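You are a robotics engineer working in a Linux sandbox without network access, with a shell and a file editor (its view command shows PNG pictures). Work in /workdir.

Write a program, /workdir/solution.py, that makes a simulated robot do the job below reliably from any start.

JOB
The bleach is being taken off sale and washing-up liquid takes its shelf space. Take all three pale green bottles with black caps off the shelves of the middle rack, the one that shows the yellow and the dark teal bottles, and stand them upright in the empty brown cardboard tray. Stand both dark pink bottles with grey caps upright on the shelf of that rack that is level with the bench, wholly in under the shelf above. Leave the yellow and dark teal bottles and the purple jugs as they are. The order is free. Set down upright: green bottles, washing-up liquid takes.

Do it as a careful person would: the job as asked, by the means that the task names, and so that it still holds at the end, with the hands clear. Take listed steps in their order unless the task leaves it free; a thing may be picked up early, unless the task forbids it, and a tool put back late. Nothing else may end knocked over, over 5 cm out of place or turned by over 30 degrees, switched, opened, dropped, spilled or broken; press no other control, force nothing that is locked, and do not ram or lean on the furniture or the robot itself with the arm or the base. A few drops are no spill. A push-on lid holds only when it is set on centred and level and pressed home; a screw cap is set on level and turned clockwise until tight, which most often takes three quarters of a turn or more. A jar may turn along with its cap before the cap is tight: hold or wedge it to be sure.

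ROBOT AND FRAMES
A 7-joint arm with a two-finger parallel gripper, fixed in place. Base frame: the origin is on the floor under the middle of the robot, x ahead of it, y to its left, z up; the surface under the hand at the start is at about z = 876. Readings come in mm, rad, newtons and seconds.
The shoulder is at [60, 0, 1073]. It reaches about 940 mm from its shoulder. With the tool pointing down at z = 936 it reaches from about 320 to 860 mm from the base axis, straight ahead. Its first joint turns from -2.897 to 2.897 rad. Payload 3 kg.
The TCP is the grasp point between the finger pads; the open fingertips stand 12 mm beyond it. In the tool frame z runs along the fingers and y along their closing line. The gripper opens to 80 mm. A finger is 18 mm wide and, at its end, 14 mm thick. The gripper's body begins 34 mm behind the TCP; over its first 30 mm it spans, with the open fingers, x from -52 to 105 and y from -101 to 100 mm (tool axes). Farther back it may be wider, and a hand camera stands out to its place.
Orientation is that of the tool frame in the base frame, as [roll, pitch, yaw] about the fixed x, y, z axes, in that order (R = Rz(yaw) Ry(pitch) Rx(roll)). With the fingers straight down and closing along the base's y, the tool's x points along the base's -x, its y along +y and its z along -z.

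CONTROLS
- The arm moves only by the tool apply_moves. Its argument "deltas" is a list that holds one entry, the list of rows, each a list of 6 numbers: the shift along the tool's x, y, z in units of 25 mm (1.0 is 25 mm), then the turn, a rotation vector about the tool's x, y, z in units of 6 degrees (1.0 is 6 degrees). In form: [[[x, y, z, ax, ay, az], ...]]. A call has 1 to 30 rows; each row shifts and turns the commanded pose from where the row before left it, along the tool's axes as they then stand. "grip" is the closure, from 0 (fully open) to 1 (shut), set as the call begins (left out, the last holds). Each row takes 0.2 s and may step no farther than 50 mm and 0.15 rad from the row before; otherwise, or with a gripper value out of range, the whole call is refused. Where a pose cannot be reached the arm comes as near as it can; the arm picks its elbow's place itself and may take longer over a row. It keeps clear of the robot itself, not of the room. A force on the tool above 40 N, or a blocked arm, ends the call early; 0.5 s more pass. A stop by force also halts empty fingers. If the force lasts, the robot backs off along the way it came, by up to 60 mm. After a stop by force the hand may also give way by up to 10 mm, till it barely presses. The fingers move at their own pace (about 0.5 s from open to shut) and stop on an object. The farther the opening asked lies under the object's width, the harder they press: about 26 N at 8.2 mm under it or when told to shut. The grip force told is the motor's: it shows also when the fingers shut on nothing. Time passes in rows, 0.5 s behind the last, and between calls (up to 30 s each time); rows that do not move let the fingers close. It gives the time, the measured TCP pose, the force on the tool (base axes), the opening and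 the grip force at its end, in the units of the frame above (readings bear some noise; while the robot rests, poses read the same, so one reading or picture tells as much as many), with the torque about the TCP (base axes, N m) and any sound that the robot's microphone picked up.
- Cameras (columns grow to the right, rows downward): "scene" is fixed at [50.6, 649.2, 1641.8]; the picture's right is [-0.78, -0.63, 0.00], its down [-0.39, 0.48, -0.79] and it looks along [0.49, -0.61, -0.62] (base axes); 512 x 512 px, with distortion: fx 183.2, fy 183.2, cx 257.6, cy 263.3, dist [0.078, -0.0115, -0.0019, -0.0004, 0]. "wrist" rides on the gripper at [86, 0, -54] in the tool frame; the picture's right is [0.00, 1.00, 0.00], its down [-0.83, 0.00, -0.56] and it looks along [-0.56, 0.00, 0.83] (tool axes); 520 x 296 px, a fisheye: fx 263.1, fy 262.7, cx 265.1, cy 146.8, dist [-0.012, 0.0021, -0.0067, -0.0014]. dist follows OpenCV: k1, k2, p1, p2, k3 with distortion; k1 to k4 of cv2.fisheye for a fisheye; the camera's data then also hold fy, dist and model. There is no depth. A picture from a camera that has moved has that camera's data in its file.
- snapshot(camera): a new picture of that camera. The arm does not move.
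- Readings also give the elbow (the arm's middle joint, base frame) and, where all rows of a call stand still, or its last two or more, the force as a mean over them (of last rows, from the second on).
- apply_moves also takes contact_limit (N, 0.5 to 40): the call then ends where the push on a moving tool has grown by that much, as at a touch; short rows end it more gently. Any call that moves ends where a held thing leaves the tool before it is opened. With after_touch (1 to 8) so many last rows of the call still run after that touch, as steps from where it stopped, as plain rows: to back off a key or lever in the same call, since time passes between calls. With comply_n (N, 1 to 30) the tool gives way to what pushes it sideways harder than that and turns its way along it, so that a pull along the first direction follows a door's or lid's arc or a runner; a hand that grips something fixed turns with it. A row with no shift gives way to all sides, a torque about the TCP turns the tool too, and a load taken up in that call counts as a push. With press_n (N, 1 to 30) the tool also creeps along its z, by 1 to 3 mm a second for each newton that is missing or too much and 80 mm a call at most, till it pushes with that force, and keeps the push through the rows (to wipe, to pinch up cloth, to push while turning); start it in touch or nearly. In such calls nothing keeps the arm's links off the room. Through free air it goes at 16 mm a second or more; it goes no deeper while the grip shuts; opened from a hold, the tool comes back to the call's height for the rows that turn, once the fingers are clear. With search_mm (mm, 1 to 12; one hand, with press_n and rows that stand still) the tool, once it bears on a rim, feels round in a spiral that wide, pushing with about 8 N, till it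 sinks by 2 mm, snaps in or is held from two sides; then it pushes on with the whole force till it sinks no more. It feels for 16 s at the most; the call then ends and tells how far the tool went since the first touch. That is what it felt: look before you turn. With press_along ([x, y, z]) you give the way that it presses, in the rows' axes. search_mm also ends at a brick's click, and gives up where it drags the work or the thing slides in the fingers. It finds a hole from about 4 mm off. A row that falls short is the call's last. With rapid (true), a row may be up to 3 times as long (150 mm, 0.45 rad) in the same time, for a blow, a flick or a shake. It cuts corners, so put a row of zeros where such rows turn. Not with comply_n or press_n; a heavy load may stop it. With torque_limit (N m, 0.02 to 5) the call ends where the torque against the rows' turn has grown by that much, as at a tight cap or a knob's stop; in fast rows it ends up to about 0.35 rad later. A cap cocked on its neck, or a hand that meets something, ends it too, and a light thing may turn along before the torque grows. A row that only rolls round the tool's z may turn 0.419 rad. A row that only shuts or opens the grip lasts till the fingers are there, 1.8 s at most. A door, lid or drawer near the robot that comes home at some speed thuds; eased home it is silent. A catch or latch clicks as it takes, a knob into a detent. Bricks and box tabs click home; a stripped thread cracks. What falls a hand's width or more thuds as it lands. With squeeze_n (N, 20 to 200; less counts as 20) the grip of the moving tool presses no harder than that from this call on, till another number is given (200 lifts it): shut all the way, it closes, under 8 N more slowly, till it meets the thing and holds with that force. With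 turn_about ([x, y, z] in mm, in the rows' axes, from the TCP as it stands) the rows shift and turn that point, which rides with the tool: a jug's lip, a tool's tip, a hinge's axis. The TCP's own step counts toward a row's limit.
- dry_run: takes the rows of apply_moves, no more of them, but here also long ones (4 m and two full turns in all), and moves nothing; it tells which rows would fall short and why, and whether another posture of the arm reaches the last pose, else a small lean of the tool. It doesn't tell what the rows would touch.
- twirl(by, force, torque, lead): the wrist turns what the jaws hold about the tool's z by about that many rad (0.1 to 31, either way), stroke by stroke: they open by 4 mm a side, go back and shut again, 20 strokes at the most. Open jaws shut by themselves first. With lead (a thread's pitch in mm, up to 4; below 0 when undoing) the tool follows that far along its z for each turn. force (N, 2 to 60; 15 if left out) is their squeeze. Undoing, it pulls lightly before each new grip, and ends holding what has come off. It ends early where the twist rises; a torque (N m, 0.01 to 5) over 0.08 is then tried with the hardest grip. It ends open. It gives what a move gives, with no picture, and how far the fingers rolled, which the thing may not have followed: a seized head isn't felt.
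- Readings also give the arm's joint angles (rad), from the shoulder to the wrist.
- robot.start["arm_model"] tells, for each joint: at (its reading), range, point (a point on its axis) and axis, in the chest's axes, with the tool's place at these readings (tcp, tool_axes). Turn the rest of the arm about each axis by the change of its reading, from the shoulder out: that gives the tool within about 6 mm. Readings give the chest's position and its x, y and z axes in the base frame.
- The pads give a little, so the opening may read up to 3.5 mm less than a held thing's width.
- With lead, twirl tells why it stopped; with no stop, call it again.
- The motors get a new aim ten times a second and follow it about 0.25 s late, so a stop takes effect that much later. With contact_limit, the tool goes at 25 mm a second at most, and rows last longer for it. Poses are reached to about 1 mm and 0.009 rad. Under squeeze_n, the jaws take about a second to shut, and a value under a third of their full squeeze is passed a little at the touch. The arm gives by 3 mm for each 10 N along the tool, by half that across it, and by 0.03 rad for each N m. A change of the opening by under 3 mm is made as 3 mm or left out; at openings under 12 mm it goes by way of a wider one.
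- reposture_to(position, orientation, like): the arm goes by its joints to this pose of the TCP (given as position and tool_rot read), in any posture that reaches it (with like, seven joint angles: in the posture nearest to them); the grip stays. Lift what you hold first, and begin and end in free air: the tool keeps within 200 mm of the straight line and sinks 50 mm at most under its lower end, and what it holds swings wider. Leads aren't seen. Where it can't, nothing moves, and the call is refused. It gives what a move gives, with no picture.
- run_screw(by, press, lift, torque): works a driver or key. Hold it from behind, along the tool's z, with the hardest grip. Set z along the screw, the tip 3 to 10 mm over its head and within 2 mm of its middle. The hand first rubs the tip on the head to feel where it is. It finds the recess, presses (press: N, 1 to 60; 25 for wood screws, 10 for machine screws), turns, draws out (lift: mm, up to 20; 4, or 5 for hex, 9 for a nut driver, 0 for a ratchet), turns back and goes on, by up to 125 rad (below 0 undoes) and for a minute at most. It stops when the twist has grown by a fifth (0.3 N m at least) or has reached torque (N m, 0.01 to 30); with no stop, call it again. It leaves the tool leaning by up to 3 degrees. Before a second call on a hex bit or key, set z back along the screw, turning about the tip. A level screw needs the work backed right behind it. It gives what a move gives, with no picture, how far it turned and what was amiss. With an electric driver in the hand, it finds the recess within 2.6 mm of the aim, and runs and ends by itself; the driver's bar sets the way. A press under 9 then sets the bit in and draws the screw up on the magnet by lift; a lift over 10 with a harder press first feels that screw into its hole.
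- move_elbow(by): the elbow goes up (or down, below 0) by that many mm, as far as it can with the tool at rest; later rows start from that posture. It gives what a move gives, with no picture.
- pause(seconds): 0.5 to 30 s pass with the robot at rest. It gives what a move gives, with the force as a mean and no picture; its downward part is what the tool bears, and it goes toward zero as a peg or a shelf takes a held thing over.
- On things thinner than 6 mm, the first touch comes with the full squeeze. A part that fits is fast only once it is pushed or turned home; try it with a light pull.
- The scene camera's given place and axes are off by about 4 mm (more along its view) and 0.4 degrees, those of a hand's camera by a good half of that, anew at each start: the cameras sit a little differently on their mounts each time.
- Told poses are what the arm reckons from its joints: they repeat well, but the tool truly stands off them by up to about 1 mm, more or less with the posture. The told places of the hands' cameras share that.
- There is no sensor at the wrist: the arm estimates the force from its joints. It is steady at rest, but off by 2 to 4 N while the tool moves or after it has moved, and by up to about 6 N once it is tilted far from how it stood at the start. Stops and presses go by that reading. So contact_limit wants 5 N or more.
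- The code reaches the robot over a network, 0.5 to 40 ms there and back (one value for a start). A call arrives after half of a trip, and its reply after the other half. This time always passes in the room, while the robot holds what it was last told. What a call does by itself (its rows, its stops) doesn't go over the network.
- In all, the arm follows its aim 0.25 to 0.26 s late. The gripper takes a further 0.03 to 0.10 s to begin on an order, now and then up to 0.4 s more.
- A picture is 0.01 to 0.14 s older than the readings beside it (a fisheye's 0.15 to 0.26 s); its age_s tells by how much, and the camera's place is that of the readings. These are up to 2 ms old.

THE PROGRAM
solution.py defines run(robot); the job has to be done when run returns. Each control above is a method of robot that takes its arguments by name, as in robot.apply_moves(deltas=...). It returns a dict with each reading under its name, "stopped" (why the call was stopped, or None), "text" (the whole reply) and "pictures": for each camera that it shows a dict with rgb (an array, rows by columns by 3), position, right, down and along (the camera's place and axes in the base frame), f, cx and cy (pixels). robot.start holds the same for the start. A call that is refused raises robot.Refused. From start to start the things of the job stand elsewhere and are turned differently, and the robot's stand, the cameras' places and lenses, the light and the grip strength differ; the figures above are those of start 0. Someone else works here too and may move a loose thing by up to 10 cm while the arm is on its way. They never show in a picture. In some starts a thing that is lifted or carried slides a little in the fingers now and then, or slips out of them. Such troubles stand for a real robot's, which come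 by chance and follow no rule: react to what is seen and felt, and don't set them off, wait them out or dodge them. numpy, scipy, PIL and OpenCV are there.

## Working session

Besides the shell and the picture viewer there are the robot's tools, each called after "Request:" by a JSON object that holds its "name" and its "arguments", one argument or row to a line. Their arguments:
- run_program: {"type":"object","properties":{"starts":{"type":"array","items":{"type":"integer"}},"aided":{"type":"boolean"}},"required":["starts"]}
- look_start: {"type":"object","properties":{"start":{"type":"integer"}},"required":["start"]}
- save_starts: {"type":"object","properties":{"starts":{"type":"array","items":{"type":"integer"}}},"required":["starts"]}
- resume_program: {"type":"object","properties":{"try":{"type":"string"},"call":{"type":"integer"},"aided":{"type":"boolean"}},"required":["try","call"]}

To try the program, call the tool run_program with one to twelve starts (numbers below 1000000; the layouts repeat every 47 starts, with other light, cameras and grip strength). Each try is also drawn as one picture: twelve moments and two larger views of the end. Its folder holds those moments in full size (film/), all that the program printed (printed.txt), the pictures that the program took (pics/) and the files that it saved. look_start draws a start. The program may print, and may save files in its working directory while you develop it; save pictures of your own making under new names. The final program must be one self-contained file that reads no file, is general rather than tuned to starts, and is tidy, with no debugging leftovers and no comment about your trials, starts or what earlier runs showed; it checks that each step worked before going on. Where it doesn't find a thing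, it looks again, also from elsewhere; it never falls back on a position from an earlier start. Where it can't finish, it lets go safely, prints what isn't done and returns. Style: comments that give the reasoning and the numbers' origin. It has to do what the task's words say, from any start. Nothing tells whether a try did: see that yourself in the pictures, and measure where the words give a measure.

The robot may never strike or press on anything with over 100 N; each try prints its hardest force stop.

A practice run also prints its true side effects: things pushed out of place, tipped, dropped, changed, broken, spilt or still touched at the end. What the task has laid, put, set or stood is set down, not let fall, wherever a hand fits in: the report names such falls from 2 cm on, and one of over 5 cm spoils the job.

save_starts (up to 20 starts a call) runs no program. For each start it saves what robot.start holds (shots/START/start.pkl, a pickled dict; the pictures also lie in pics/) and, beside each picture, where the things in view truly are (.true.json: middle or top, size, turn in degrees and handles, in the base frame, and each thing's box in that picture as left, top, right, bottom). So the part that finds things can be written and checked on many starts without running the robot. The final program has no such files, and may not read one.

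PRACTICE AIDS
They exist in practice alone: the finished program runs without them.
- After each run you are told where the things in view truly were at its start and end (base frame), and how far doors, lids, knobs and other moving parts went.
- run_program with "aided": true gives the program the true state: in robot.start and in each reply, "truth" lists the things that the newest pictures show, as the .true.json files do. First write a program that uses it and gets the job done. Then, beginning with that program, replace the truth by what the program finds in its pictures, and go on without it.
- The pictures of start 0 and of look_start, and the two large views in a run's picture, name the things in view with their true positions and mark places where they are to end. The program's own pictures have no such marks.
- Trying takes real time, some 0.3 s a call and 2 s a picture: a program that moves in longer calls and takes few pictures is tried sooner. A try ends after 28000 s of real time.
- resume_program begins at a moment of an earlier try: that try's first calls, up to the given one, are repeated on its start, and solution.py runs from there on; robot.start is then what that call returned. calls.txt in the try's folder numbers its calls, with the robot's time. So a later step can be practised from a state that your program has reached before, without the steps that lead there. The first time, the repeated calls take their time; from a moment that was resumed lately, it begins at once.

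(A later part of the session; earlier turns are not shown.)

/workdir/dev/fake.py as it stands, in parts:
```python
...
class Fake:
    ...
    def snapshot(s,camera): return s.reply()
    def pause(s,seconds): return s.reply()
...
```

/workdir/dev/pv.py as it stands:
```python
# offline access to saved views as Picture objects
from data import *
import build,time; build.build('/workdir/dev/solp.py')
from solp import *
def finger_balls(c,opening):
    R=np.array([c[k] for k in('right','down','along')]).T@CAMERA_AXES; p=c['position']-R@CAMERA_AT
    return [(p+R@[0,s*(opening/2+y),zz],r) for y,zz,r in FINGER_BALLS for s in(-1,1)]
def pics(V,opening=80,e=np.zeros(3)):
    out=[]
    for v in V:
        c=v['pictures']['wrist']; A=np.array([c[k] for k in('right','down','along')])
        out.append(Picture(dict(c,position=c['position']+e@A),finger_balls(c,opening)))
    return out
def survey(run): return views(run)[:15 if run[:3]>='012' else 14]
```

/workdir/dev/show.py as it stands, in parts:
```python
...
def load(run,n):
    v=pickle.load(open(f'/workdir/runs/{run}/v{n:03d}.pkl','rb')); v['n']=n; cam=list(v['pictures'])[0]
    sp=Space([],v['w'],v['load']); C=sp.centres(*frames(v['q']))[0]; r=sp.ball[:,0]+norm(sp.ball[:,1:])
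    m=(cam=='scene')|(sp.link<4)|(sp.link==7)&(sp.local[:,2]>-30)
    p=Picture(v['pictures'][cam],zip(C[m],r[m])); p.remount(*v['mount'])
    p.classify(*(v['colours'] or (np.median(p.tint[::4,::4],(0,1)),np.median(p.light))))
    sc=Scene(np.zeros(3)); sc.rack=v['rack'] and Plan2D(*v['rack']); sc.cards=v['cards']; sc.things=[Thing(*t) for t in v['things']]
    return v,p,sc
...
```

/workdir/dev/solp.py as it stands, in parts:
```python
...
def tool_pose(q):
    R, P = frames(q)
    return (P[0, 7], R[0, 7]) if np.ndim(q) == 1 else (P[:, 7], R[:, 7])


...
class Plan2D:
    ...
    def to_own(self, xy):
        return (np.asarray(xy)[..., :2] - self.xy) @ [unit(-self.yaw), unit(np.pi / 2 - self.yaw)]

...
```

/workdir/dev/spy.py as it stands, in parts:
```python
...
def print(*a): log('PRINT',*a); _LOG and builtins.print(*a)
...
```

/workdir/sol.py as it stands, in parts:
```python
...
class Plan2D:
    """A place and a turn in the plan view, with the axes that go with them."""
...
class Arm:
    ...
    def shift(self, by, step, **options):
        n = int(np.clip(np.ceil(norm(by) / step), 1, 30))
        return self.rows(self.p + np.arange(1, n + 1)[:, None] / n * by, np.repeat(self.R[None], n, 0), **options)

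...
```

```bash
cd /workdir && cat src/d3_eyes.py dev/spy.py dev/build.py dev/ev.sh dev/show.py dev/t27.py dev/t24.py dev/t23.py; ls runs dev
```

```text
# In one picture: the pixels that a thing must cover to be judged, and how much better (as a share of them) and how
# far away (mm) another place can seem through shade, gloss and the camera's own error.
NOISE = {"wrist": (2000, 0.18, 12), "scene": (100, 0.35, 25), "tray": (500, 0.1, 12)}


class Eyes:
    """Takes the pictures and keeps the scene true to them."""

    def __init__(self, robot, arm, scene):
        self.robot, self.arm, self.scene = robot, arm, scene
        self.mounts = {"wrist": np.zeros((2, 3)), "scene": np.zeros((2, 3))}  # each camera's shift and turn
        self.colours = {}  # each camera's cast and usual brightness
        self.pictures = [self.develop(robot.start, "wrist")]
        self.doubts, self.sure = [], False  # sure: nothing has cast doubt on the last survey

    def develop(self, reply, camera):
        space = Space([], self.arm.width, self.arm.holding if camera == "scene" else None)
        centres, radii = space.centres(*frames(self.arm.q))[0], space.ball[:, 0] + norm(space.ball[:, 1:])
        in_view = (camera == "scene") | (space.link < 4) | (space.link == 7) & (space.local[:, 2] > -30)
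        picture = Picture(reply["pictures"][camera], zip(centres[in_view], radii[in_view]))
        picture.remount(*self.mounts[camera])
        if camera in self.colours:
            picture.classify(*self.colours[camera])
        return picture

    def snap(self, camera):
        if camera == "wrist":
            self.arm.rest()  # its picture is up to 0.26 s older than the place that is told with it
        return self.develop(self.robot.snapshot(camera=camera), camera)

    def look(self):
        self.pictures.append(self.snap("wrist"))

    def remount(self, shift, turn):
        self.mounts["wrist"] += [shift, turn]
        for picture in self.pictures:
            picture.remount(shift, turn)

    def balance(self, camera, pictures):
        """Most of the room is grey, so the median tint is the camera's cast."""
        self.colours[camera] = (np.median([np.median(p.tint[::4, ::4], (0, 1)) for p in pictures], 0),
                                np.median([np.median(p.light) for p in pictures]))
        for picture in pictures:
            picture.classify(*self.colours[camera])

    def find_rack(self):
        self.remount(mount_error(self.pictures) - self.mounts["wrist"][0], np.zeros(3))
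        self.scene.rack = fit_rack(self.pictures)
        return self.scene.rack is not None

    def take_stock(self, kinds):
        """Find all things of these kinds afresh in the pictures that are kept."""
        scene, pictures = self.scene, self.pictures
        scene.rack, turn = refine_rack(pictures, scene.rack)
        self.remount(np.zeros(3), turn)
        self.balance("wrist", pictures)
        scene.cards = find_cards(scene, pictures)
        find_things(scene, pictures, kinds)
        scene.clutter = find_clutter(scene, pictures)

    def align_on_tray(self):
        """Make the scene camera, whose told place is 10 mm or so off, agree with the wrist camera about the tray."""
        picture = self.snap("scene")
        self.balance("scene", [picture])
        for tray in self.scene.of_kind("tray"):
            pose, pixels, _ = Evidence(self.scene, [picture], "tray", tray).fit(tray.pose, tray.z)
            if pixels > 500 and norm(pose[:2] - tray.xy) < 25:
                self.mounts["scene"][0] += picture.axes[:, :2] @ (tray.xy - pose[:2])

    def look_for(self, evidence, thing):
        """Give the thing the place within 120 mm of its old one that fits well, if there is one."""
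        poses = thing.pose + (np.indices((13, 13, 1)).reshape(3, -1).T - [6, 6, 0]) * 20
        pose, _, share = evidence.fit(poses[evidence.score(poses, thing.z, 13.0).argmax()], thing.z)
        if share > 0.6:
            thing.xy, thing.yaw = pose[:2], pose[2]

    def hang(self, thing):
        """How far under the TCP the wrist camera puts the foot of the bottle in the fingers."""
        evidence = Evidence(self.scene, [self.snap("wrist")], thing.kind, thing)
        pose, drops = np.r_[self.arm.p[:2], 0][None], GRIP_HEIGHT[thing.kind] + np.arange(-10, 25)
        return drops[np.argmax([evidence.score(pose, self.arm.p[2] - drop, 3.0)[0] for drop in drops])]

    def check(self, camera, held=None):
        """Whether a fresh picture agrees about the tray and the bottles that are still to go. What it shows elsewhere
        is given that place, as well as one picture tells it. A doubt that a survey has dispelled is not raised again."""
        picture, agreed = self.snap(camera), True
        for thing in self.scene.pending() + self.scene.of_kind("tray") * (camera == "scene"):
            if thing is held or any(camera == by and norm(thing.xy - xy) < 8 for by, xy in self.doubts):
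                continue
            least, gain, way = NOISE["tray" if thing.kind == "tray" else camera]
            evidence = Evidence(self.scene, [picture], thing.kind, thing, held)
            (pro,), (con,) = evidence.weigh(thing.pose[None], thing.z, 8.0)
            if pro + con < least:
                continue
            pose, pixels, share = evidence.fit(thing.pose, thing.z)
            if share < 0.3 or (pixels * (2 - 1 / share) - (pro - con) > gain * (pro + con)
                               and norm((pose - thing.pose) * [1, 1, 100 * (thing.kind == "tray")]) > way):
                self.doubts.append((camera, thing.xy))
                self.look_for(evidence, thing)
                agreed = self.sure = False
        return agreed
# development only: log what happens
import pickle,builtins,os,time
_TR=_LOG and open('trace.txt','a')
np.set_printoptions(suppress=True,linewidth=200)
_S={'t':0,'n':0,'truth':{},'job':None}
def log(*a): builtins.print('%6.1f'%_S['t'],*[np.round(x,1) if isinstance(x,(np.ndarray,float,np.floating)) else x for x in a],file=_LOG,flush=True)
def print(*a): log('PRINT',*a); _LOG and builtins.print(*a)
NAMES={'bleach bottle':'green','washing-up liquid bottle':'pink','tray':'tray'}
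def own(p):
    r=_S['job'].scene.rack if _S['job'] else None
    return r.to_own(p).round() if r else np.round(p)
def wrap(cls,name,before=None,after=None):
    f=getattr(cls,name)
    def g(*a,**k):
        if before: before(*a,**k)
        t=time.process_time()
        try: out=f(*a,**k)
        except Trouble as e:
            if not getattr(e,'said',0): e.said=1; log('RAISED',name,type(e).__name__,e,'at',own(_S['job'].arm.p),_S['job'].arm.p[2],'F',_S['job'].arm.force)
            raise
        _S['dt']=time.process_time()-t
        if after: after(out,*a,**k)
        return out
    setattr(cls,name,g)
def _read(out,self,r):
    _S['t']=r.get('clock',0)
    if r.get('stopped') and 'by as much as was asked' not in r['stopped']: log('stopped',r['stopped'],'F',self.force,'z',self.p[2])
    if 'sound' in r.get('text','') or r.get('sound'): log('SOUND',r.get('sound'),r.get('text','')[-200:])
    if self.holding and abs(self.width-_S.get('w',0))>.8: log('   width',self.width,'F',self.force,'at',own(self.p),self.p[2])
    _S['w']=self.width
    _LOG and builtins.print(_S['t'],*self.q,*self.p,*self.force,self.width,int(bool(self.holding)),*r['chest position'][:2],file=_TR,flush=True)
    if norm(np.array(r['chest position'][:2]))>2: log('   SWAY',r['chest position'],self.q.round(2).tolist())
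    for t in r.get('truth',[]):
        if t['name'] in ('bleach bottle','washing-up liquid bottle') and self.width<40 and norm(np.array(t['centre'])-self.p+100*UP)<70:
            rel=np.array(t['centre'])-self.p
            if _S.get('rel') is None: _S['rel']=rel
            if abs(rel-_S['rel'])[2]>2.5 or t['tilt']>_S.get('tilt',0)+3: log('   SLID',(rel-_S['rel']).round(),'tilt',t['tilt'],'w',self.width,'at',own(self.p),self.p[2]); _S['rel']=rel
            _S['tilt']=t['tilt']
    if self.width>40: _S['rel']=None
wrap(Arm,'read',after=_read)
def _dev(out,self,reply,camera):
    _S['n']+=1; _S['last']=reply.get('truth',[])
    for t in _S['last']:
        if t['name'] in NAMES: _S['truth'][(NAMES[t['name']],*np.round((t.get('centre') or t['top'])))]=t
    sc=self.scene
    if _LOG: pickle.dump(dict(tag=_S.get('tag','look'),pictures={camera:reply['pictures'][camera]},truth=reply.get('truth',[]),q=self.arm.q,w=self.arm.width,t=_S['t'],load=self.arm.holding,
        mount=self.mounts[camera].copy(),colours=self.colours.get(camera),rack=sc.rack and (sc.rack.xy,sc.rack.yaw),cards=sc.cards,things=[(x.kind,x.xy,x.z,x.yaw) for x in sc.things]),open('v%03d.pkl'%_S['n'],'wb'))
wrap(Eyes,'develop',after=_dev)
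def err(x):
    T=[(norm(np.array(k[1:3])-x.xy),k) for k in _S['truth'] if k[0]==x.kind and abs(k[3]-x.z-50)<100]
    return 'err %.1f'%min(T)[0] if T else ''
def _stock(out,self,kinds):
    sc=self.scene
    log('stock',len(self.pictures),'pics up to',_S['n'],'cpu',_S['dt'],'robot',own(np.zeros(2)),'yaw',np.degrees(sc.rack.yaw),'goods',len(sc.things)-len(sc.of_kind(*WANTED)),'cards',[tuple(int(y) for y in c) for c in sc.cards],'clutter',[(*own(np.array(c[:2])).tolist(),int(c[7]-876)) for c in sc.clutter[:-2]],'MISSING' if sc.missing() else '',sc.missing() or '')
    if len(kinds)>3: log('    ',*[f'{x.kind} {own(x.xy)}{"U" if x.z>1000 else ""} {err(x)};' for x in sc.of_kind(*WANTED)])
wrap(Eyes,'take_stock',after=_stock)
wrap(Job,'__init__',after=lambda o,self,r:_S.update(job=self))
wrap(Job,'survey',before=lambda s:_S.update(tag='look',truth={}))
def _choose(m,self):
    if m: log('MOVE',m[0].kind,own(m[0].xy),m[0].z,'->',own(m[2]),'up',tool_pose(m[3][0])[1][2].round(2).tolist(),'len',len(m[1]),len(m[3]),'cpu',_S['dt'])
    else: log('no move; pending',[(t.kind,own(t.xy).tolist()) for t in self.scene.pending()],'cpu',_S['dt'])
wrap(Job,'choose',after=_choose)
def _chk(o,self,cam,held=None):
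    if not o: log('DOUBT',cam,_S['n'],'held' if held else '','tcp',own(self.arm.p),self.arm.p[2],'about',own(self.doubts[-1][1]),'now',[(t.kind,own(t.xy).tolist(),err(t)) for t in self.scene.things if norm(t.xy-_S['xy'][t])>.1])
wrap(Eyes,'check',before=lambda s,cam,held=None:_S.update(tag='tray' if held else 'check',xy={t:t.xy.copy() for t in s.scene.things}),after=_chk)
wrap(Job,'way_to',after=lambda o,s,t,sp:log('way_to',len(sp),o and own(o[0]),'cpu',_S['dt']))
wrap(Job,'lower',after=lambda o,s,t,z:log('   put',t.kind,own(s.arm.p),'tcp above nominal',s.arm.p[2]-z-GRIP_HEIGHT[t.kind],'' if s.eyes.sure else 'UNSURE'))
wrap(Eyes,'hang',before=lambda s,t:_S.update(tag='hang'),after=lambda o,s,t:log('   hang',_S['n'],o-GRIP_HEIGHT[t.kind],'w',s.arm.width))
for _n in('follow','rest'): wrap(Arm,_n)
for _n in('reach','take','carry','travel'): wrap(Job,_n)
import glob,sys
def build(out='/workdir/sol.py',spy=False):
    fs=sorted(glob.glob('/workdir/src/*.py'))
    if spy: fs+=['/workdir/dev/spy.py']
    open(out,'w').write('\n\n'.join(open(f).read() for f in fs))
if __name__=='__main__':
    build(sys.argv[1] if len(sys.argv)>1 else '/workdir/sol.py', 'spy' in sys.argv)
#!/bin/bash
# only the events
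for r in "$@"; do echo "== $r $(grep -c MOVE $r/log.txt) moves, $(tail -1 $r/log.txt | cut -c1-150)"; grep -E 'RAISED|DOUBT|SLID|way_to|SOUND|width|stopped|UNSURE|nominal (-?[2-9]|-?1[0-9])|pending \[\(' $r/log.txt | cut -c1-200; grep MISSING $r/log.txt | grep -v 'stock [48] pics' | sed -e 's/cards .* clutter/clutter/' | cut -c1-200; done
# python3 dev/show.py run:n,n,...  -> pictures with the believed outlines and the class map
from pv import *
def load(run,n):
    v=pickle.load(open(f'/workdir/runs/{run}/v{n:03d}.pkl','rb')); v['n']=n; cam=list(v['pictures'])[0]
    sp=Space([],v['w'],v['load']); C=sp.centres(*frames(v['q']))[0]; r=sp.ball[:,0]+norm(sp.ball[:,1:])
    m=(cam=='scene')|(sp.link<4)|(sp.link==7)&(sp.local[:,2]>-30)
    p=Picture(v['pictures'][cam],zip(C[m],r[m])); p.remount(*v['mount'])
    p.classify(*(v['colours'] or (np.median(p.tint[::4,::4],(0,1)),np.median(p.light))))
    sc=Scene(np.zeros(3)); sc.rack=v['rack'] and Plan2D(*v['rack']); sc.cards=v['cards']; sc.things=[Thing(*t) for t in v['things']]
    return v,p,sc
def draw(v,p,sc,kinds=('green','pink','tray')):
    im=(255*(p.lens['rgb']/255)**.6).astype(np.uint8); H,W=im.shape[:2]
    sh=np.uint8(np.dstack([p.shares['pink']+.6*p.shares['tray'],p.shares['green']+.4*p.shares['tray'],.3*(1-p.full_size(p.open))]).clip(0,1)*200)
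    for th in sc.of_kind(*kinds):
        m,a_,w=skin(th.kind,1.0); x,y=p.pixels(np.c_[th.to_base(m[:,:2]),m[:,2]+th.z][None]); M=np.zeros((H,W),np.uint8); x=(x[0]+.5).astype(int); y=(y[0]+.5).astype(int); ok=(x>=0)&(x<W)&(y>=0)&(y<H); M[y[ok],x[ok]]=1
        M=cv2.morphologyEx(M,cv2.MORPH_CLOSE,np.ones((7,7))); b=M>cv2.erode(M,np.ones((3,3))); im[b]=sh[b]=[255,255,0]
    if H<300: return [im[::-1,::-1,::-1].copy(),sh[::-1,::-1,::-1].copy()]
    return [np.pad(x[130:426,:,::-1],((0,0),(4,4),(0,0))) for x in(im,sh)]
if __name__=='__main__':
    ims=[]
    for a in sys.argv[1:]:
        run,idx=a.split(':')
        for n in map(int,idx.split(',')): ims+=draw(*load(run,n))
    mont(ims,'/workdir/pics/t.png',4,.78,1)
from show import *
import glob,os
def top(p,kind):
    share=np.float32(p.shares[kind]); c=int(p.lens['cx'])
    rows=ndimage.uniform_filter1d(share[:,c-25:c+25].mean(1),15)
    return len(rows)-1-int(np.argmax(rows[::-1]>.5)) if 0 else int(np.argmax(rows[::-1]>.5))
for r in sorted(glob.glob('/workdir/runs/022*')):
    run=os.path.basename(r); out=[]
    for f in sorted(glob.glob(r+'/v*.pkl')):
        v=pickle.load(open(f,'rb'))
        if v['tag']=='hang':
            v,p,sc=load(run,int(f[-7:-4])); kind=min(sc.of_kind('green','pink'),key=lambda t:norm(t.xy-tool_pose(v['q'])[0][:2])).kind
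            out.append(f'{kind[0]}{top(p,kind)}')
    print(run,*out)
from truthworld import *
np.set_printoptions(suppress=True,precision=0,linewidth=200)
def world(s):
    d,rack,goods,green,pink,tray,cards,clutter=truth(s)
    sc=Scene(np.array(d['pictures']['scene']['position'])); sc.rack=rack; sc.things=goods+green; sc.cards=cards
    return sc,green
if __name__=='__main__':
  P=np.array([-20,-10,-3,4,10,16,22,29])
  for s,i in ((17,0),(17,1),(19,0),(21,2)):
    sc,green=world(s); t=green[i]; print('layout',s,sc.rack.to_own(t.xy),'pitches',P)
    sp=Space(sc.solids(*green),46)
    for up in (0,1):
      for roll in (-45,-32,-20,-10,0,10,20,32,45):
        ax=np.array([tool_axes(0.0,np.radians(p),up)@Rot.from_euler('z',np.radians(roll)).as_matrix() for p in P])
        q,gap,aim=postures_at(sp,t.grip_point()+2*UP,ax,tries=80)
        g=np.array([gap[aim==k].max(initial=-99) for k in range(len(P))])
        if g.max()>-8:
            z=tool_pose(q[gap.argmax()])[1][:,2]; print('  up',up,'roll',roll,g,'yaw %.0f'%np.degrees(np.arctan2(z[1],z[0])-sc.rack.yaw))
from truthworld import *
for s in range(23,37):
    try: d,rack,goods,green,pink,tray,cards,clutter=truth(s)
    except Exception as e:
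        d,T=tab.load(s); a,o,u,v=tab.rack(T) if s!=25 else (np.pi/4,np.array([399,635])-56*unit(np.pi/4)-102*unit(3*np.pi/4),unit(np.pi/4),0)
        rack=Plan2D(o-7.5*u,a); green=[Thing('green',t['centre'][:2],t['foot_top_z'][0]) for t in T if t['name']=='bleach bottle']
    print(s,int(np.degrees(rack.yaw)),'sh',rack.to_own(SHOULDER).round().astype(int),*[f"{rack.to_own(t.xy).round().astype(int)}{'U' if t.z>1000 else ''}:{norm(t.grip_point()-SHOULDER):.0f}" for t in green])
dev:
__pycache__
again.py
aided_eyes.py
build.py
cam.py
cmp.py
data.py
ev.sh
ex.py
fake.py
kin.py
kin0.py
lg.sh
log5.pkl
plot.py
pv.py
resurvey.py
show.py
solp.py
spy.py
t1.py
t10.py
t11.py
t12.py
t13.py
t14.py
t15.py
t16.py
t17.py
t18.py
t19.py
t2.py
t20.py
t21.py
t22.py
t23.py
t24.py
t25.py
t26.py
t27.py
t3.py
t4.py
t5.py
t6.py
t7.py
t8.py
t9.py
t_g2.py
t_grasp.py
t_p2.py
t_path.py
t_roll.py
track.py
truthworld.py

runs:
003_start6
004_start6
005_start6
006_start6
007_start6
008_start6
009_start6
010_start3
010_start7
010_start9
011_start0
011_start1
011_start10
011_start13
011_start14
011_start4
011_start5
011_start6
012_start11
012_start12
012_start15
012_start16
012_start17
012_start19
012_start2
012_start21
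012_start23
012_start27
012_start36
012_start8
013_start0
013_start3
014_start48
014_start51
014_start52
014_start53
014_start54
014_start56
014_start57
014_start60
015_start49
015_start55
015_start56
015_start58
015_start59
015_start61
015_start62
015_start63
016_start56
017_start49
017_start55
017_start58
017_start59
017_start61
017_start62
017_start63
018_start61
019_start61
020_start61
021_start61
022_start55
022_start59
022_start61
022_start64
022_start65
022_start66
022_start67
022_start68
022_start70
022_start71
```

```bash
cd /workdir && ls runs/022_start71 | head -20; ls runs/022_start71/film; cat runs/022_start71/log.txt | cut -c1-220; cat dev/track.py dev/truthworld.py; cd dev; python3 t23.py
```

```text
calls.txt
film
film.png
log.txt
pics
printed.txt
solution.py
trace.txt
v001.pkl
v002.pkl
v003.pkl
v004.pkl
v005.pkl
v006.pkl
v007.pkl
v008.pkl
v009.pkl
v010.pkl
v011.pkl
v012.pkl
00_0s.png
01_202s.png
02_367s.png
03_480s.png
04_634s.png
05_685s.png
06_721s.png
07_818s.png
08_884s.png
09_926s.png
10_944s.png
11_1033s.png
  54.8 stock 8 pics up to 8 cpu 2.2 robot [-568. -316.] yaw -45.2 goods 0 cards [(-477, -363, 1250), (43, 161, 1250), (159, 277, 1613)] clutter [(-357.0, -580.0, 320), (-82.0, -230.0, 60)]  
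 101.9 stock 15 pics up to 15 cpu 13.3 robot [-567. -316.] yaw -45.1 goods 13 cards [(-477, -363, 1250), (315, 425, 1250), (-369, -263, 1613), (159, 277, 1613)] clutter [(-357.0, -580.0, 320), (-82.0, -230.0, 50)]  
 101.9      tray [-189.   81.] err 1.3; pink [-286.  415.] err 2.9; pink [-163. -480.] err 2.2; green [ 148. -385.] err 1.5; green [308. -52.] err 2.8; green [131. -21.]U err 0.6;
 117.5 MOVE green [308. -52.] 876.0 -> [-93. 130.] up [-1.0, 0.0, -0.07] len 137 57 cpu 3.7
 152.1    hang 27 -4.0 w 29.4
 154.8    hang 28 -2.0 w 29.4
 160.2 stopped stopped in row 18: the held thing left the tool; the commanded pose is now the measured one F [-1.1 -2.2  3.9] z 1117.0
 160.2    width 0.0 F [-1.1 -2.2  3.9] at [73.  7.] 1117.0
 160.2    SLID [  6. -31. -43.] tilt 2 w 0.0 at [73.  7.] 1117.0
 160.2 RAISED follow Slipped a bottle slipped out of the fingers at [73.  7.] 1117.0 F [-1.1 -2.2  3.9]
 161.5 PRINT Looking again: a bottle slipped out of the fingers.
 202.7 stock 4 pics up to 34 cpu 1.2 robot [-567. -319.] yaw -45.3 goods 0 cards [(-473, -367, 1250)] clutter [(-362.0, -580.0, 320), (-87.0, -230.0, 60)] MISSING ['green']
 254.3 stock 11 pics up to 41 cpu 9.2 robot [-568. -316.] yaw -45.1 goods 14 cards [(-473, -363, 1250), (319, 437, 1250), (-345, -263, 1613), (163, 269, 1613)] clutter [(-362.0, -580.0, 320), (-82.0, -225.0, 50)]  
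 254.3      tray [-189.   80.] err 1.6; pink [-164. -479.] err 2.9; pink [-287.  411.] err 4.1; green [99. -7.] err 0.9; green [ 148. -385.] err 2.6; green [131. -21.]U err 0.6;
 265.9 MOVE green [ 148. -385.] 876.0 -> [-93. 130.] up [-0.96, -0.0, -0.28] len 187 79 cpu 3.7
 304.2    hang 53 0.0 w 29.4
 306.8    hang 54 1.0 w 29.4
 323.8    put green [-93. 130.] tcp above nominal 0.7 
 326.1 MOVE green [99. -7.] 876.0 -> [-190.  127.] up [-0.93, 0.0, -0.37] len 253 62 cpu 3.1
 362.6    hang 68 -1.0 w 29.0
 365.2    hang 69 0.0 w 29.0
 379.6    put green [-191.  127.] tcp above nominal 0.4 
 381.9 MOVE green [131. -21.] 1250.0 -> [-90.  36.] up [-0.96, -0.0, -0.28] len 120 66 cpu 1.5
 405.2    hang 82 0.0 w 29.0
 407.9    hang 83 0.0 w 29.0
 424.1    put green [-89.  36.] tcp above nominal 0.6 
 426.3 MOVE pink [-287.  411.] 876.0 -> [  85. -300.] up [-1.0, -0.0, -0.07] len 104 124 cpu 12.7
 465.3    hang 96 -2.0 w 30.8
 467.9    hang 97 -1.0 w 30.8
 490.9    put pink [  85. -300.] tcp above nominal 0.0 
 493.1 MOVE pink [-164. -479.] 876.0 -> [85. 75.] up [-0.87, 0.0, -0.48] len 125 90 cpu 3.7
 519.8    hang 109 4.0 w 30.4
 522.5    hang 110 4.0 w 30.4
 544.0    put pink [84. 76.] tcp above nominal 0.9 
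 546.3 no move; pending [] cpu 0.0
 582.6 stock 4 pics up to 117 cpu 1.2 robot [-568. -317.] yaw -44.9 goods 0 cards [(-473, -367, 1250)] clutter [(-362.0, -580.0, 320), (-82.0, -230.0, 60)]  
 623.9 stock 11 pics up to 124 cpu 9.9 robot [-569. -314.] yaw -44.9 goods 14 cards [(-473, -363, 1250), (319, 437, 1250), (-345, -263, 1613), (159, 273, 1613)] clutter [(-362.0, -585.0, 320), (-82.0, -225.0, 50), (-22.0
 623.9      tray [-237.  125.] err 63.1; pink [82. 93.] err 4.1; pink [  81. -298.] err 2.5; green [-92.  33.] err 1.1; green [-97. 134.] err 2.2; green [-192.  135.] err 5.0;
 636.0 MOVE green [-97. 134.] 876.0 -> [-188.  221.] up [-0.09, -0.0, -1.0] len 65 31 cpu 1.4
 661.7    hang 135 -1.0 w 29.4
 664.3    hang 136 -1.0 w 29.4
 680.7    put green [-189.  221.] tcp above nominal -5.3 
 683.0 MOVE green [-92.  33.] 876.0 -> [-284.  126.] up [-0.09, 0.0, -1.0] len 68 35 cpu 1.0
 710.4    hang 148 -4.0 w 29.4
 713.0    hang 149 -4.0 w 29.7
 717.2 DOUBT scene 151 held tcp [-111.  -20.] 1165.0 about [-237.  125.] now [('tray', [-234.0, 106.0], 'err 50.3')]
 717.2 way_to 0 None cpu 0.0
 717.2 way_to 4 [-198.    5.] cpu 0.2
 728.1    put green [-198.    4.] tcp above nominal -1.7 UNSURE
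 754.8 stock 4 pics up to 157 cpu 1.1 robot [-568. -318.] yaw -45.2 goods 0 cards [(-473, -367, 1250)] clutter [(-357.0, -575.0, 320), (-87.0, -230.0, 60)]  
 796.1 stock 11 pics up to 164 cpu 9.5 robot [-568. -316.] yaw -45.0 goods 14 cards [(-473, -367, 1250), (319, 437, 1250), (-345, -263, 1613), (159, 269, 1613)] clutter [(-357.0, -575.0, 320), (-82.0, -225.0, 50)]  
 796.1      tray [-190.   58.] err 1.8; pink [82. 93.] err 4.6; pink [  82. -299.] err 2.3; green [-201.    5.] err 1.2; green [-187.  112.] err 3.9; green [-190.  219.] err 1.9;
 807.6 MOVE green [-190.  219.] 876.0 -> [-90.  98.] up [-0.09, 0.0, -1.0] len 83 24 cpu 1.2
 831.3    hang 176 -2.0 w 29.7
 834.0    hang 177 -3.0 w 29.7
 836.5 stopped stopped in row 4: the held thing left the tool; the commanded pose is now the measured one F [ 0.2 -0.3 -0.7] z 1106.5
 836.5    width 0.0 F [ 0.2 -0.3 -0.7] at [-192.  227.] 1106.5
 836.5    SLID [ -6. -12. -32.] tilt 1 w 0.0 at [-192.  227.] 1106.5
 836.5 RAISED follow Slipped a bottle slipped out of the fingers at [-192.  227.] 1106.5 F [ 0.2 -0.3 -0.7]
 837.8 PRINT Looking again: a bottle slipped out of the fingers.
 860.6 stock 4 pics up to 183 cpu 1.1 robot [-568. -316.] yaw -45.0 goods 0 cards [(-473, -367, 1250)] clutter [(-357.0, -580.0, 320), (-82.0, -230.0, 60)]  
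 906.0 stock 11 pics up to 190 cpu 9.2 robot [-569. -314.] yaw -45.0 goods 14 cards [(-473, -363, 1250), (319, 437, 1250), (-345, -263, 1613), (163, 269, 1613)] clutter [(-362.0, -580.0, 320), (-82.0, -225.0, 50)]  
 906.0      tray [-190.   58.] err 3.3; pink [81. 93.] err 4.7; pink [  82. -298.] err 2.0; green [-200.    7.] err 0.4; green [-186.  113.] err 5.0; green [-187.  217.] err 2.8;
 917.2 MOVE green [-187.  217.] 876.0 -> [-90.  99.] up [-0.09, -0.0, -1.0] len 54 27 cpu 1.1
 939.0    hang 201 2.0 w 29.7
 941.7    hang 202 2.0 w 29.7
 954.3    put green [-91.  99.] tcp above nominal 0.2 
 956.6 no move; pending [] cpu 0.0
 979.6 stock 4 pics up to 209 cpu 1.3 robot [-568. -317.] yaw -45.1 goods 0 cards [(-473, -367, 1250)] clutter [(-357.0, -580.0, 320), (-82.0, -225.0, 60)]  
1020.9 stock 11 pics up to 216 cpu 9.9 robot [-569. -314.] yaw -44.9 goods 14 cards [(-473, -363, 1250), (323, 437, 1250), (-349, -263, 1613), (175, 273, 1613)] clutter [(-362.0, -580.0, 320), (-82.0, -225.0, 50)]  
1020.9      pink [82. 93.] err 4.1; pink [  82. -299.] err 1.5; green [-92.  97.] err 1.9; green [-201.    8.] err 0.9; green [-187.  114.] err 5.0; tray [-191.   59.] err 2.5;
1032.8 no move; pending [] cpu 0.0
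1032.8 PRINT Done: all five bottles are seen in their places.
# python3 track.py run from to : true places of the job's bottles in each picture, when they change
from show import *
run=sys.argv[1]; last={}
for n in range(int(sys.argv[2]),int(sys.argv[3])+1):
    v=pickle.load(open(f'/workdir/runs/{run}/v{n:03d}.pkl','rb')); R=Plan2D(*v['rack']); p,A=tool_pose(v['q'])
    new=[]
    for t in v['truth']:
        if t['name'] in ('bleach bottle','washing-up liquid bottle','tray'):
            c=np.array(t.get('centre') or t['top']); k=(t['name'][0],*R.to_own(c).round().astype(int).tolist(),int(c[2]),t.get('tilt'))
            if not any(o[0]==k[0] and norm(np.subtract(o[1:4],k[1:4]))<2.5 for o in last): last[k]=1; new.append(k)
    print(n,v['t'],v['tag'],'tcp',R.to_own(p).round(),p[2].round(),'yaw %.0f'%np.degrees(np.arctan2(A[1,2],A[0,2])-R.yaw),'w',v['w'],new if n>int(sys.argv[2]) else '')
import sys; sys.path.insert(0,'/workdir'); 
from sol import *
import tab
GOODS=[('purple',71.5,-167,876,-8),('teal',77.5,183,876,-6),('yellow',50,386,876,4),('yellow',263,192,876,0),('yellow',263,366,876,0),
('purple',52.5,-348,1250,-8),('purple',259,-350,1250,-4),('purple',266,-142,1250,0),('yellow',56,102,1250,2),('teal',46.5,239,1250,-3),('teal',56,369,1250,-4),('teal',262,80,1250,0),('teal',262,230,1250,0),('teal',262,380,1250,0)]
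def truth(s):
    d,T=tab.load(s)
    if s==25: a=np.pi/4; u=unit(a); v=unit(a+np.pi/2); o=np.array([399,635])-56*u-102*v
    else: a,o,u,v=tab.rack(T)
    rack=Plan2D(o-7.5*u,a)
    goods=[Thing(k,o+a_*u+b*v,z,a+np.radians(y)) for k,a_,b,z,y in GOODS]
    green=[Thing('green',t['centre'][:2],t['foot_top_z'][0]) for t in T if t['name']=='bleach bottle']
    pink=[Thing('pink',t['centre'][:2],876.) for t in T if t['name']=='washing-up liquid bottle']
    t=[t for t in T if t['name']=='tray'][0]; tray=Plan2D(t['top'][:2],np.radians(t['yaw']))
    cards=[(-470,-368,1250),(322,426,1250),(-368,-266,1613),(165,267,1613)]
    clutter=[rack.box(-112,-52,-742,-628,876,1146),rack.box(-95,-20,-215,-125,876,908),rack.box(-160,-30,540,700,876,1010),rack.box(-250,-20,800,1000,876,1050)]
    return d,rack,goods,green,pink,tray,cards,clutter
23 0 sh [-508 -215] [ 319 -310]:832 [190 138]:782 [112 -56]U:742
24 -45 sh [-525 -272] [ 146 -385]:680 [306 -50]:861 [131 -21]U:797
25 45 sh [-625 -107] [ 135 -330]:792 [143 -11]:774 [158 -33]U:871
26 45 sh [-625 -107] [  96 -320]:751 [ 53 -25]:683 [ 164 -163]U:875
27 45 sh [-675  -57] [ 303 -412]:1040 [148  23]:827 [170 -27]U:925
28 45 sh [-625  -57] [ 328 -427]:1023 [235  88]:872 [ 117 -186]U:841
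29 0 sh [-657   36] [  57 -456]:867 [126  81]:784 [113 -85]U:865
30 -45 sh [-525 -172] [ 238 -469]:819 [ 190 -214]:716 [ 173 -136]U:794
31 -45 sh [-525 -172] [ 143 -434]:718 [239  48]:795 [ 42 -64]U:688
32 0 sh [-508 -215] [ 134 -432]:678 [123  46]:683 [195 -28]U:818
33 45 sh [-626  -57] [ 214 -417]:913 [279  30]:909 [ 126 -109]U:842
34 -45 sh [-525 -172] [ 233 -364]:782 [171 -42]:708 [ 134 -132]U:759
35 0 sh [-508 -214] [ 250 -365]:773 [230 -77]:751 [180 -90]U:793
36 -45 sh [-576 -222] [ 298 -279]:876 [ 202 -161]:780 [183  -8]U:872
```

View /workdir/start0/pics/000_scene.png

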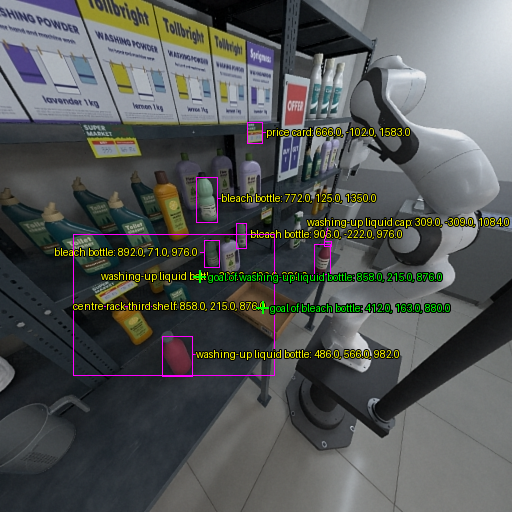

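```bash
cd /workdir && for r in runs/01[5-9]* runs/02*; do grep -B3 -A3 SLID $r/log.txt | grep -E 'SLID|MOVE|hang|put' | cut -c1-150 | sed -e "s#^#$(basename $r) #"; done | head -90
```

```text
017_start49  138.3 MOVE green [246. -74.] 876.0 -> [-110.   25.] up [-0.96, 0.0, -0.28] len 137 85 cpu 3.3
017_start49  190.9    put green [-110.   25.] tcp above nominal -0.7 
017_start49  192.0 MOVE green [ 247. -477.] 876.0 -> [-319.  -29.] up [-0.96, 0.0, -0.28] len 210 238 cpu 26.1
017_start49  280.1    SLID [ 2. -2.  1.] tilt 1 at [ -66. -452.] 1286.3
017_start49  300.3    put green [-319.  -30.] tcp above nominal 2.4 
017_start49  301.4 MOVE green [  87. -140.] 1250.0 -> [-129.  -67.] up [-0.93, 0.0, -0.37] len 90 84 cpu 1.8
017_start49  343.7    put green [-129.  -68.] tcp above nominal -0.6 
017_start55   99.8 MOVE green [ 212. -490.] 876.0 -> [-137.   32.] up [-0.96, 0.0, -0.28] len 103 141 cpu 13.1
017_start55  146.8    SLID [-0. -3. -0.] tilt 1 at [ 284. -409.] 1087.1
017_start55  172.3    put green [-136.   32.] tcp above nominal 0.9 
017_start55  173.4 MOVE green [ 252. -107.] 876.0 -> [-172.  163.] up [-0.96, -0.0, -0.28] len 104 74 cpu 16.6
017_start55  238.8    put green [-172.  163.] tcp above nominal -0.4 
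017_start55  240.0 MOVE green [ 61. -44.] 1250.0 -> [-184.  -53.] up [-0.87, -0.0, -0.48] len 134 62 cpu 1.6
017_start55  273.9    SLID [ 5.  2. 38.] tilt 0 at [ 14. -87.] 1469.8
017_start58  103.3 MOVE green [208. -45.] 876.0 -> [-46. 117.] up [-0.98, 0.0, -0.17] len 137 53 cpu 3.8
017_start58  155.5    put green [-46. 117.] tcp above nominal 0.1 
017_start58  156.6 MOVE green [ 222. -353.] 876.0 -> [-228.    1.] up [-0.96, 0.0, -0.28] len 313 101 cpu 3.4
017_start58  216.7    SLID [-0. -3. -1.] tilt 1 at [ -98. -171.] 1149.7
017_start58  227.4    put green [-228.    1.] tcp above nominal 0.3 
017_start58  228.6 MOVE green [ 40. -91.] 1250.0 -> [-126.  166.] up [-0.8, 0.0, -0.6] len 144 43 cpu 1.8
017_start58  278.0    put green [-126.  167.] tcp above nominal 0.0 
017_start59  188.8 MOVE green [ 228. -255.] 876.0 -> [-71.  21.] up [-0.98, 0.0, -0.17] len 172 295 cpu 32.9
017_start59  268.2    SLID [-2. -1. 10.] tilt 5 at [ 256. -141.] 1091.1
017_start59  283.6    SLID [ 0.  3. -1.] tilt 4 at [62. -0.] 1126.3
017_start59  298.9    SLID [ 0.  0. -3.] tilt 3 at [-140.  194.] 1526.0
017_start59  312.5 RAISED follow Stopped the arm was stopped (stopped in row 12: the force on the tool changed by as much as was asked; the commanded pose now lie
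017_start59  329.3    SLID [ 1. -2. -3.] tilt 1 at [-61. 281.] 1086.8
017_start59  331.4    put green [-60. 281.] tcp above nominal 12.9 UNSURE
017_start62  142.3 MOVE green [200.   8.] 876.0 -> [-232. -326.] up [-1.0, -0.0, -0.07] len 186 58 cpu 7.2
017_start62  195.3    SLID [-1.  2. -3.] tilt 2 at [-203. -304.] 1156.4
017_start62  203.2    put green [-232. -325.] tcp above nominal 0.3 
017_start62  204.3 MOVE green [ 234. -164.] 876.0 -> [-317. -221.] up [-0.96, 0.0, -0.28] len 186 171 cpu 15.5
017_start62  281.1    put green [-316. -221.] tcp above nominal 1.1 
017_start63  127.1 MOVE green [ 321. -460.] 876.0 -> [-116.   28.] up [-0.98, 0.0, -0.17] len 142 130 cpu 18.5
017_start63  196.7    SLID [-0.  1.  2.] tilt 0 at [-116.   27.] 1087.3
017_start63  199.8    put green [-116.   27.] tcp above nominal 1.1 
017_start63  200.9 MOVE green [199.  26.] 876.0 -> [-138.  122.] up [-0.96, 0.0, -0.28] len 101 71 cpu 2.3
017_start63  252.5    put green [-138.  122.] tcp above nominal 0.5 
022_start65  151.1    hang 28 -2.0 w 29.4
022_start65  154.2    SLID [ 35.  -3. -22.] tilt 0 w 0.0 at [157.  67.] 1095.4
022_start67  174.3    hang 27 -3.0 w 29.1
022_start67  176.6    SLID [  0.   5. -19.] tilt 0 w 0.0 at [ 276. -134.] 1092.5
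022_start71  154.8    hang 28 -2.0 w 29.4
022_start71  160.2    SLID [  6. -31. -43.] tilt 2 w 0.0 at [73.  7.] 1117.0
022_start71  834.0    hang 177 -3.0 w 29.7
022_start71  836.5    SLID [ -6. -12. -32.] tilt 1 w 0.0 at [-192.  227.] 1106.5grep: runs/018_start61/log.txt: No such file or directory
grep: runs/019_start61/log.txt: No such file or directory
grep: runs/020_start61/log.txt: No such file or directory
grep: runs/021_start61/log.txt: No such file or directory
```

```bash
cd /workdir && grep -n -E '^ *(37[0-9]|38[0-2])' runs/022_start71/calls.txt | cut -c1-220; cat dev/plot.py | head -40; cat dev/fake.py | head -80
```

```text
370:370 534.3 s reposture_to
371:371 536.7 s apply_moves
372:372 536.7 s snapshot
373:373 541.4 s apply_moves
374:374 544.0 s apply_moves
375:375 545.2 s apply_moves
376:376 546.3 s apply_moves
377:377 547.5 s apply_moves
378:378 554.6 s apply_moves
379:379 559.6 s apply_moves
380:380 560.6 s pause
381:381 560.6 s snapshot
382:382 561.8 s apply_moves
import cv2,numpy as np
def plot(x,Y,title='',w=760,h=240,tick=10):
    im=np.full((h,w,3),255,np.uint8); Y=np.nan_to_num(np.atleast_2d(Y)); lo,hi=Y.min(),Y.max()
    X=((x-x[0])/(x[-1]-x[0])*(w-1)); f=lambda y:(h-15-(y-lo)/(hi-lo+1e-9)*(h-30))
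    for t in np.arange(np.ceil(x[0]/tick)*tick,x[-1],tick):
        p=int((t-x[0])/(x[-1]-x[0])*(w-1)); cv2.line(im,(p,0),(p,h),(220,220,220)); cv2.putText(im,'%g'%t,(p-12,h-3),0,.35,(0,0,0))
    cv2.line(im,(0,int(f(0))),(w,int(f(0))),(150,150,150))
    rg=np.random.default_rng(1)
    for y in Y: cv2.polylines(im,[np.c_[X,f(y)].astype(np.int32)],False,rg.integers(0,220,3).tolist(),1,cv2.LINE_AA)
    cv2.putText(im,'%s  %.2f..%.2f'%(title,lo,hi),(5,12),0,.45,(0,0,200)); return im
# kinematic stand-in for the robot, to try the logic offline
from truthworld import *
import time,traceback,sol,faulthandler,signal; faulthandler.register(signal.SIGTERM,chain=True)
class Fake:
    class Refused(Exception): pass
    def __init__(s,n):
        s.d,s.rack,s.goods,s.green,s.pink,s.tray,s.cards,s.clutter=truth(n)
        s.q=np.array(s.d['joint angles']); s.w=80.; s.held=None; s.t=0; s.calls=0; s.worst=99; s.swings=0
        s.start=s.reply(); s.start['pictures']={}
        s.start['pictures']=s.d['pictures']
    def truth(s):
        o=s.rack.to_base([7.5+183.5,0])
        T=[dict(name='centre rack third shelf',top=[*o,876],yaw=np.degrees(s.rack.yaw)-90),dict(name='tray',top=[*s.tray.xy,880],yaw=np.degrees(s.tray.yaw))]
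        return T+[dict(name='bleach bottle' if t.kind=='green' else 'washing-up liquid bottle',centre=[*t.xy,t.z+100],tilt=0,foot_top_z=[t.z,0]) for t in s.green+s.pink]
    def reply(s):
        p,R=tool_pose(s.q)
        return {'joint angles':s.q.tolist(),'position':p.round(1).tolist(),'tool_rot':Rot.from_matrix(R).as_euler('xyz').tolist(),'grip_width':s.w,'wrist_force':[0,0,-5.5 if s.held else 0],'stopped':None,'truth':s.truth(),'clock':round(s.t,1),'text':''}
    def snapshot(s,camera): return s.reply()
    def pause(s,seconds): return s.reply()
    def audit(s,Q):
        S=rack_solids(s.rack,s.cards)+tray_solids(s.tray)+s.clutter+[x for t in s.goods+s.green+s.pink if t is not s.held for x in t.solids()]
        g=Space(S,s.w).gap(np.array(Q)).min()
        if g<3:
            sp=Space(S,s.w); n,b,k,d=sp.near(sp.centres(*frames(np.array(Q))),10); i=d.argmin() if len(d) else None
            print('   CLOSE',g.round(1),i is not None and (sp.link[b[i]],sp.local[b[i]],s.rack.to_own(sp.solids[k[i]][:2]).round(),sp.solids[k[i]][4:].round(),d[i].round(1)))
        s.worst=min(s.worst,g)
    def reposture_to(s,position,orientation,like):
        s.q=solve_ik(np.array(position),Rot.from_euler('xyz',orientation).as_matrix(),np.array(like),spare=0)[0][0]; s.t+=1; s.swings+=1; s.audit([s.q]); return s.reply()
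    def apply_moves(s,deltas,grip=None,contact_limit=None,**k):
        p,R=tool_pose(s.q); s.calls+=1; stopped=None
        assert 1<=len(deltas[0])<=30
        if grip is not None:
            s.w=80*(1-grip); s.held=None
            for t in s.green+s.pink:
                if s.w<30 and norm(t.grip_point()-p)<8: s.held=t; s.w=29.; s.floor=None
        Q=[]
        for r in np.array(deltas[0]):
            assert norm(r[:3])*25<=50 and norm(r[3:])*np.radians(6)<=.15,r
            p=p+R@r[:3]*25; R=R@Rot.from_rotvec(r[3:]*np.radians(6)).as_matrix()
            q,miss=solve_ik(p,R,s.q,spare=0.0); s.q=q[0]; s.t+=.2; Q.append(s.q)
            if s.held:
                s.held.xy=p[:2].copy(); s.held.z=p[2]-GRIP_HEIGHT[s.held.kind]
                floor=880 if (abs(s.tray.to_own(p))<TRAY_HALF).all() else 876
                if contact_limit and s.held.z<=floor+.5: stopped='force'; break
            if miss[0]>2: break
        s.t+=.5; s.audit(Q)
        r=s.reply(); r['stopped']=stopped; return r
if __name__=='__main__':
  import os; 
  for n in map(int,sys.argv[1:]):
    print('== start',n); f=Fake(n); t0=time.time()
    sol.Eyes.note=lambda *a:None; sol.pickle=type('P',(),{'dump':staticmethod(lambda *a:None)})
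    os.chdir('/tmp')
    try: run(f)
    except Exception: traceback.print_exc()
    os.chdir('/workdir')
    print('== done',n,'sim %.0f s'%f.t,'calls',f.calls,'swings',f.swings,'worst %.1f'%f.worst,'cpu %.0f'%(time.time()-t0),flush=True)
```

```bash
cd /workdir && export OMP_NUM_THREADS=1 && cat > dev/t28.py <<'E'
from show import *
np.set_printoptions(suppress=True,precision=1,linewidth=200)
T=np.loadtxt('/workdir/runs/022_start71/trace.txt')
v,p,sc=load('022_start71',113); print(v['t'],v['tag'])
R=sc.rack
for r in T[(T[:,0]>536)&(T[:,0]<562)]:
    p,A=tool_pose(r[1:8]); print(r[0],R.to_own(p),p[2].round(),'yaw %.0f pitch %.0f'%(np.degrees(np.arctan2(A[1,2],A[0,2])-R.yaw),-np.degrees(np.arcsin(A[2,2]))),r[11:15],r[1:8].round(2).tolist())
E
cd dev && python3 t28.py; python3 track.py 022_start71 110 118; ls ../runs/022_start71/pics | tail -3; ls ../runs/022_start71/pics | wc -l; ls ../runs/022_start71/pics | grep -E '^3[67]'
```

```text
536.7 tray
536.7 [ 64.7 -16.5] 1113.0 yaw -4 pitch 29 [-0.3 -0.7  4.5 30.4] [-1.5, 0.08, 1.16, 2.14, -1.7, 0.49, 1.92]
541.4 [84.5 75.9] 1092.0 yaw 2 pitch 29 [ 0.9 -0.6  2.8 30.4] [-1.22, 0.43, 1.11, 1.95, -1.83, 0.73, 1.82]
544.0 [84.1 75.7] 1078.0 yaw 2 pitch 29 [ 0.1 -0.8  4.4 30.4] [-1.22, 0.47, 1.12, 1.96, -1.88, 0.75, 1.85]
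545.2 [84.7 74.7] 1078.0 yaw 2 pitch 29 [ 0.7 -0.6  3.7 61.6] [-1.22, 0.47, 1.12, 1.96, -1.88, 0.75, 1.85]
546.3 [84.3 74.4] 1078.0 yaw 2 pitch 29 [ 1.2 -1.   4.  61.6] [-1.22, 0.46, 1.12, 1.96, -1.87, 0.75, 1.84]
547.5 [84.3 74.4] 1078.0 yaw 2 pitch 29 [ 1.3 -1.1  4.  61.6] [-1.22, 0.46, 1.12, 1.96, -1.87, 0.75, 1.84]
554.6 [-46.4  12.4] 1214.0 yaw -47 pitch 9 [-1.2 -1.4  2.9 61.6] [-0.91, 0.06, 1.07, 2.0, -1.39, 1.69, 1.16]
559.6 [-272.  -418.3] 1361.0 yaw 149 pitch 78 [ 0.6  1.7 -0.4 61.6] [-1.24, -0.54, -0.04, 1.8, -0.01, 2.09, 0.03]
560.6 [-272.  -418.8] 1361.0 yaw 150 pitch 78 [ 0.9  1.5 -0.8 61.6] [-1.24, -0.54, -0.04, 1.8, -0.01, 2.09, 0.03]
561.8 [-272.  -418.8] 1361.0 yaw 150 pitch 78 [ 0.9  1.4 -0.6 61.6] [-1.24, -0.54, -0.04, 1.8, -0.01, 2.09, 0.03]
110 522.5 hang tcp [-164. -480.] 1093.0 yaw -84 w 30.4 
111 524.4 tray tcp [-136. -427.] 1117.0 yaw -77 w 30.4 [('w', -134, -428, 1021, 0)]
112 529.1 tray tcp [ -29. -118.] 1150.0 yaw -29 w 30.4 [('w', -26, -118, 1054, 0)]
113 536.7 tray tcp [ 65. -17.] 1113.0 yaw -4 w 30.4 [('w', 68, -16, 1017, 1)]
114 560.6 look tcp [-272. -419.] 1361.0 yaw 150 w 61.6 [('w', 86, 92, 982, 0)]
115 565.6 look tcp [-251. -173.] 1360.0 yaw 200 w 61.6 []
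116 574.3 look tcp [-427.    1.] 1360.0 yaw -111 w 61.6 []
117 582.6 look tcp [-673.  -20.] 1360.0 yaw -61 w 61.6 []
118 591.6 look tcp [-130. -382.] 1180.0 yaw 10 w 61.6 []
768_wrist.png
769_scene.json
769_scene.png
436
361_scene.json
361_scene.png
363_scene.json
363_scene.png
369_scene.json
369_scene.png
372_wrist.json
372_wrist.png
373_scene.json
373_scene.png
376_wrist.json
376_wrist.png
377_scene.json
377_scene.png
```

```bash
cd /workdir && cp solution.py /tmp/solution_keep.py && python3 dev/build.py sol.py && cp sol.py solution.py && cat >> solution.py <<'E'


def run(robot):
    rack=Plan2D((0,0),0)
    arm=Arm(robot)
    def show(tag,r):
        print(tag,r['clock'],np.round(arm.p),[(np.round(t['centre']).tolist(),t['tilt']) for t in r.get('truth',[]) if t['name']=='washing-up liquid bottle'],arm.force)
    show('start',robot.snapshot(camera='scene'))
    show('start',robot.snapshot(camera='wrist'))
    robot.pause(seconds=3)
    show('pause',robot.snapshot(camera='wrist'))
    for i in range(4):
        arm.shift(-20*arm.R[:,2],5)
        show('back',robot.snapshot(camera='wrist'))
E
```

```text
(no output)
```

Request:
{"name": "resume_program", "arguments": {
  "try": "022_start71",
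  "call": 377,
  "aided": true
}}

```text
start 71: the program crashed; ended at 547 s after 1 calls; force stops 0; side effects: washing up liquid/cap is still touched; picture: runs/023_start71/film.png
truly, at the start (base frame, mm): bleach bottle middle [455.0, -554.0, 976.0], turned 138.0 degrees; tray top [549.0, 13.0, 880.0], turned -44.0 degrees; bleach bottle middle [805.0, -431.0, 976.0], turned 25.0 degrees; bleach bottle middle [702.0, -286.0, 1350.0], turned 104.0 degrees; washing-up liquid bottle middle [170.0, -404.0, 982.0], turned 4.0 degrees; centre rack third shelf top [759.0, -314.0, 876.0], turned -135.0 degrees; washing-up liquid bottle middle [717.0, 314.0, 982.0], turned 1.0 degrees; lemon washing powder box middle [613.0, -240.0, 1713.0], turned -135.0 degrees; lemon washing powder box middle [503.0, -347.0, 1713.0], turned -134.0 degrees; bathroom cleaner cap middle [741.0, -152.0, 1475.0], turned -133.0 degrees; bleach cap middle [702.0, -286.0, 1446.0], turned 104.0 degrees; lemon washing powder box middle [721.0, -129.0, 1713.0], turned -135.0 degrees; bathroom cleaner bottle middle [741.0, -152.0, 1363.0], turned -133.0 degrees; floor cleaner jug middle [420.0, -467.0, 1371.0], turned -143.0 degrees
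truly, at the end (base frame, mm): bleach bottle middle [648.0, -16.0, 980.0], turned 150.0 degrees; tray top [549.0, 13.0, 880.0], turned -43.0 degrees; bleach bottle middle [580.0, 49.0, 980.0], turned 10.0 degrees; bleach bottle middle [581.0, -91.0, 980.0], turned 162.0 degrees; washing-up liquid bottle middle [750.0, -176.0, 983.0], turned 83.0 degrees; centre rack third shelf top [759.0, -314.0, 876.0], turned -135.0 degrees; washing-up liquid bottle middle [472.0, -450.0, 982.0], turned -126.0 degrees; washing-up liquid cap middle [749.0, -177.0, 1085.0], turned 83.0 degrees; toilet cleaner cap middle [830.0, -96.0, 1070.0], turned -141.0 degrees; toilet cleaner bottle middle [814.0, -109.0, 969.0], turned -141.0 degrees; bleach cap middle [581.0, -91.0, 1076.0], turned 162.0 degrees; bleach cap middle [648.0, -16.0, 1076.0], turned 150.0 degrees; bathroom cleaner cap middle [955.0, -238.0, 1101.0], turned -137.0 degrees; floor cleaner cap middle [566.0, -349.0, 1115.0], turned -143.0 degrees; bathroom cleaner bottle middle [955.0, -238.0, 989.0], turned -137.0 degrees; floor cleaner jug middle [561.0, -353.0, 997.0], turned -143.0 degrees
truly, parts that move: spray bottle trigger turns from 0 (shut) to 20 (open) degrees: -0 at the start, -0 to -0 on the way, -0 at the end
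Traceback (most recent call last):
  File "solution.py", line 1622, in run
    show('start',robot.snapshot(camera='scene'))
    ~~~~^^^^^^^^^^^^^^^^^^^^^^^^^^^^^^^^^^^^^^^^
  File "solution.py", line 1621, in show
    print(tag,r['clock'],np.round(arm.p),[(np.round(t['centre']).tolist(),t['tilt']) for t in r.get('truth',[]) if t['name']=='washing-up liquid bottle'],arm.force)
              ~^^^^^^^^^
KeyError: 'clock'
```

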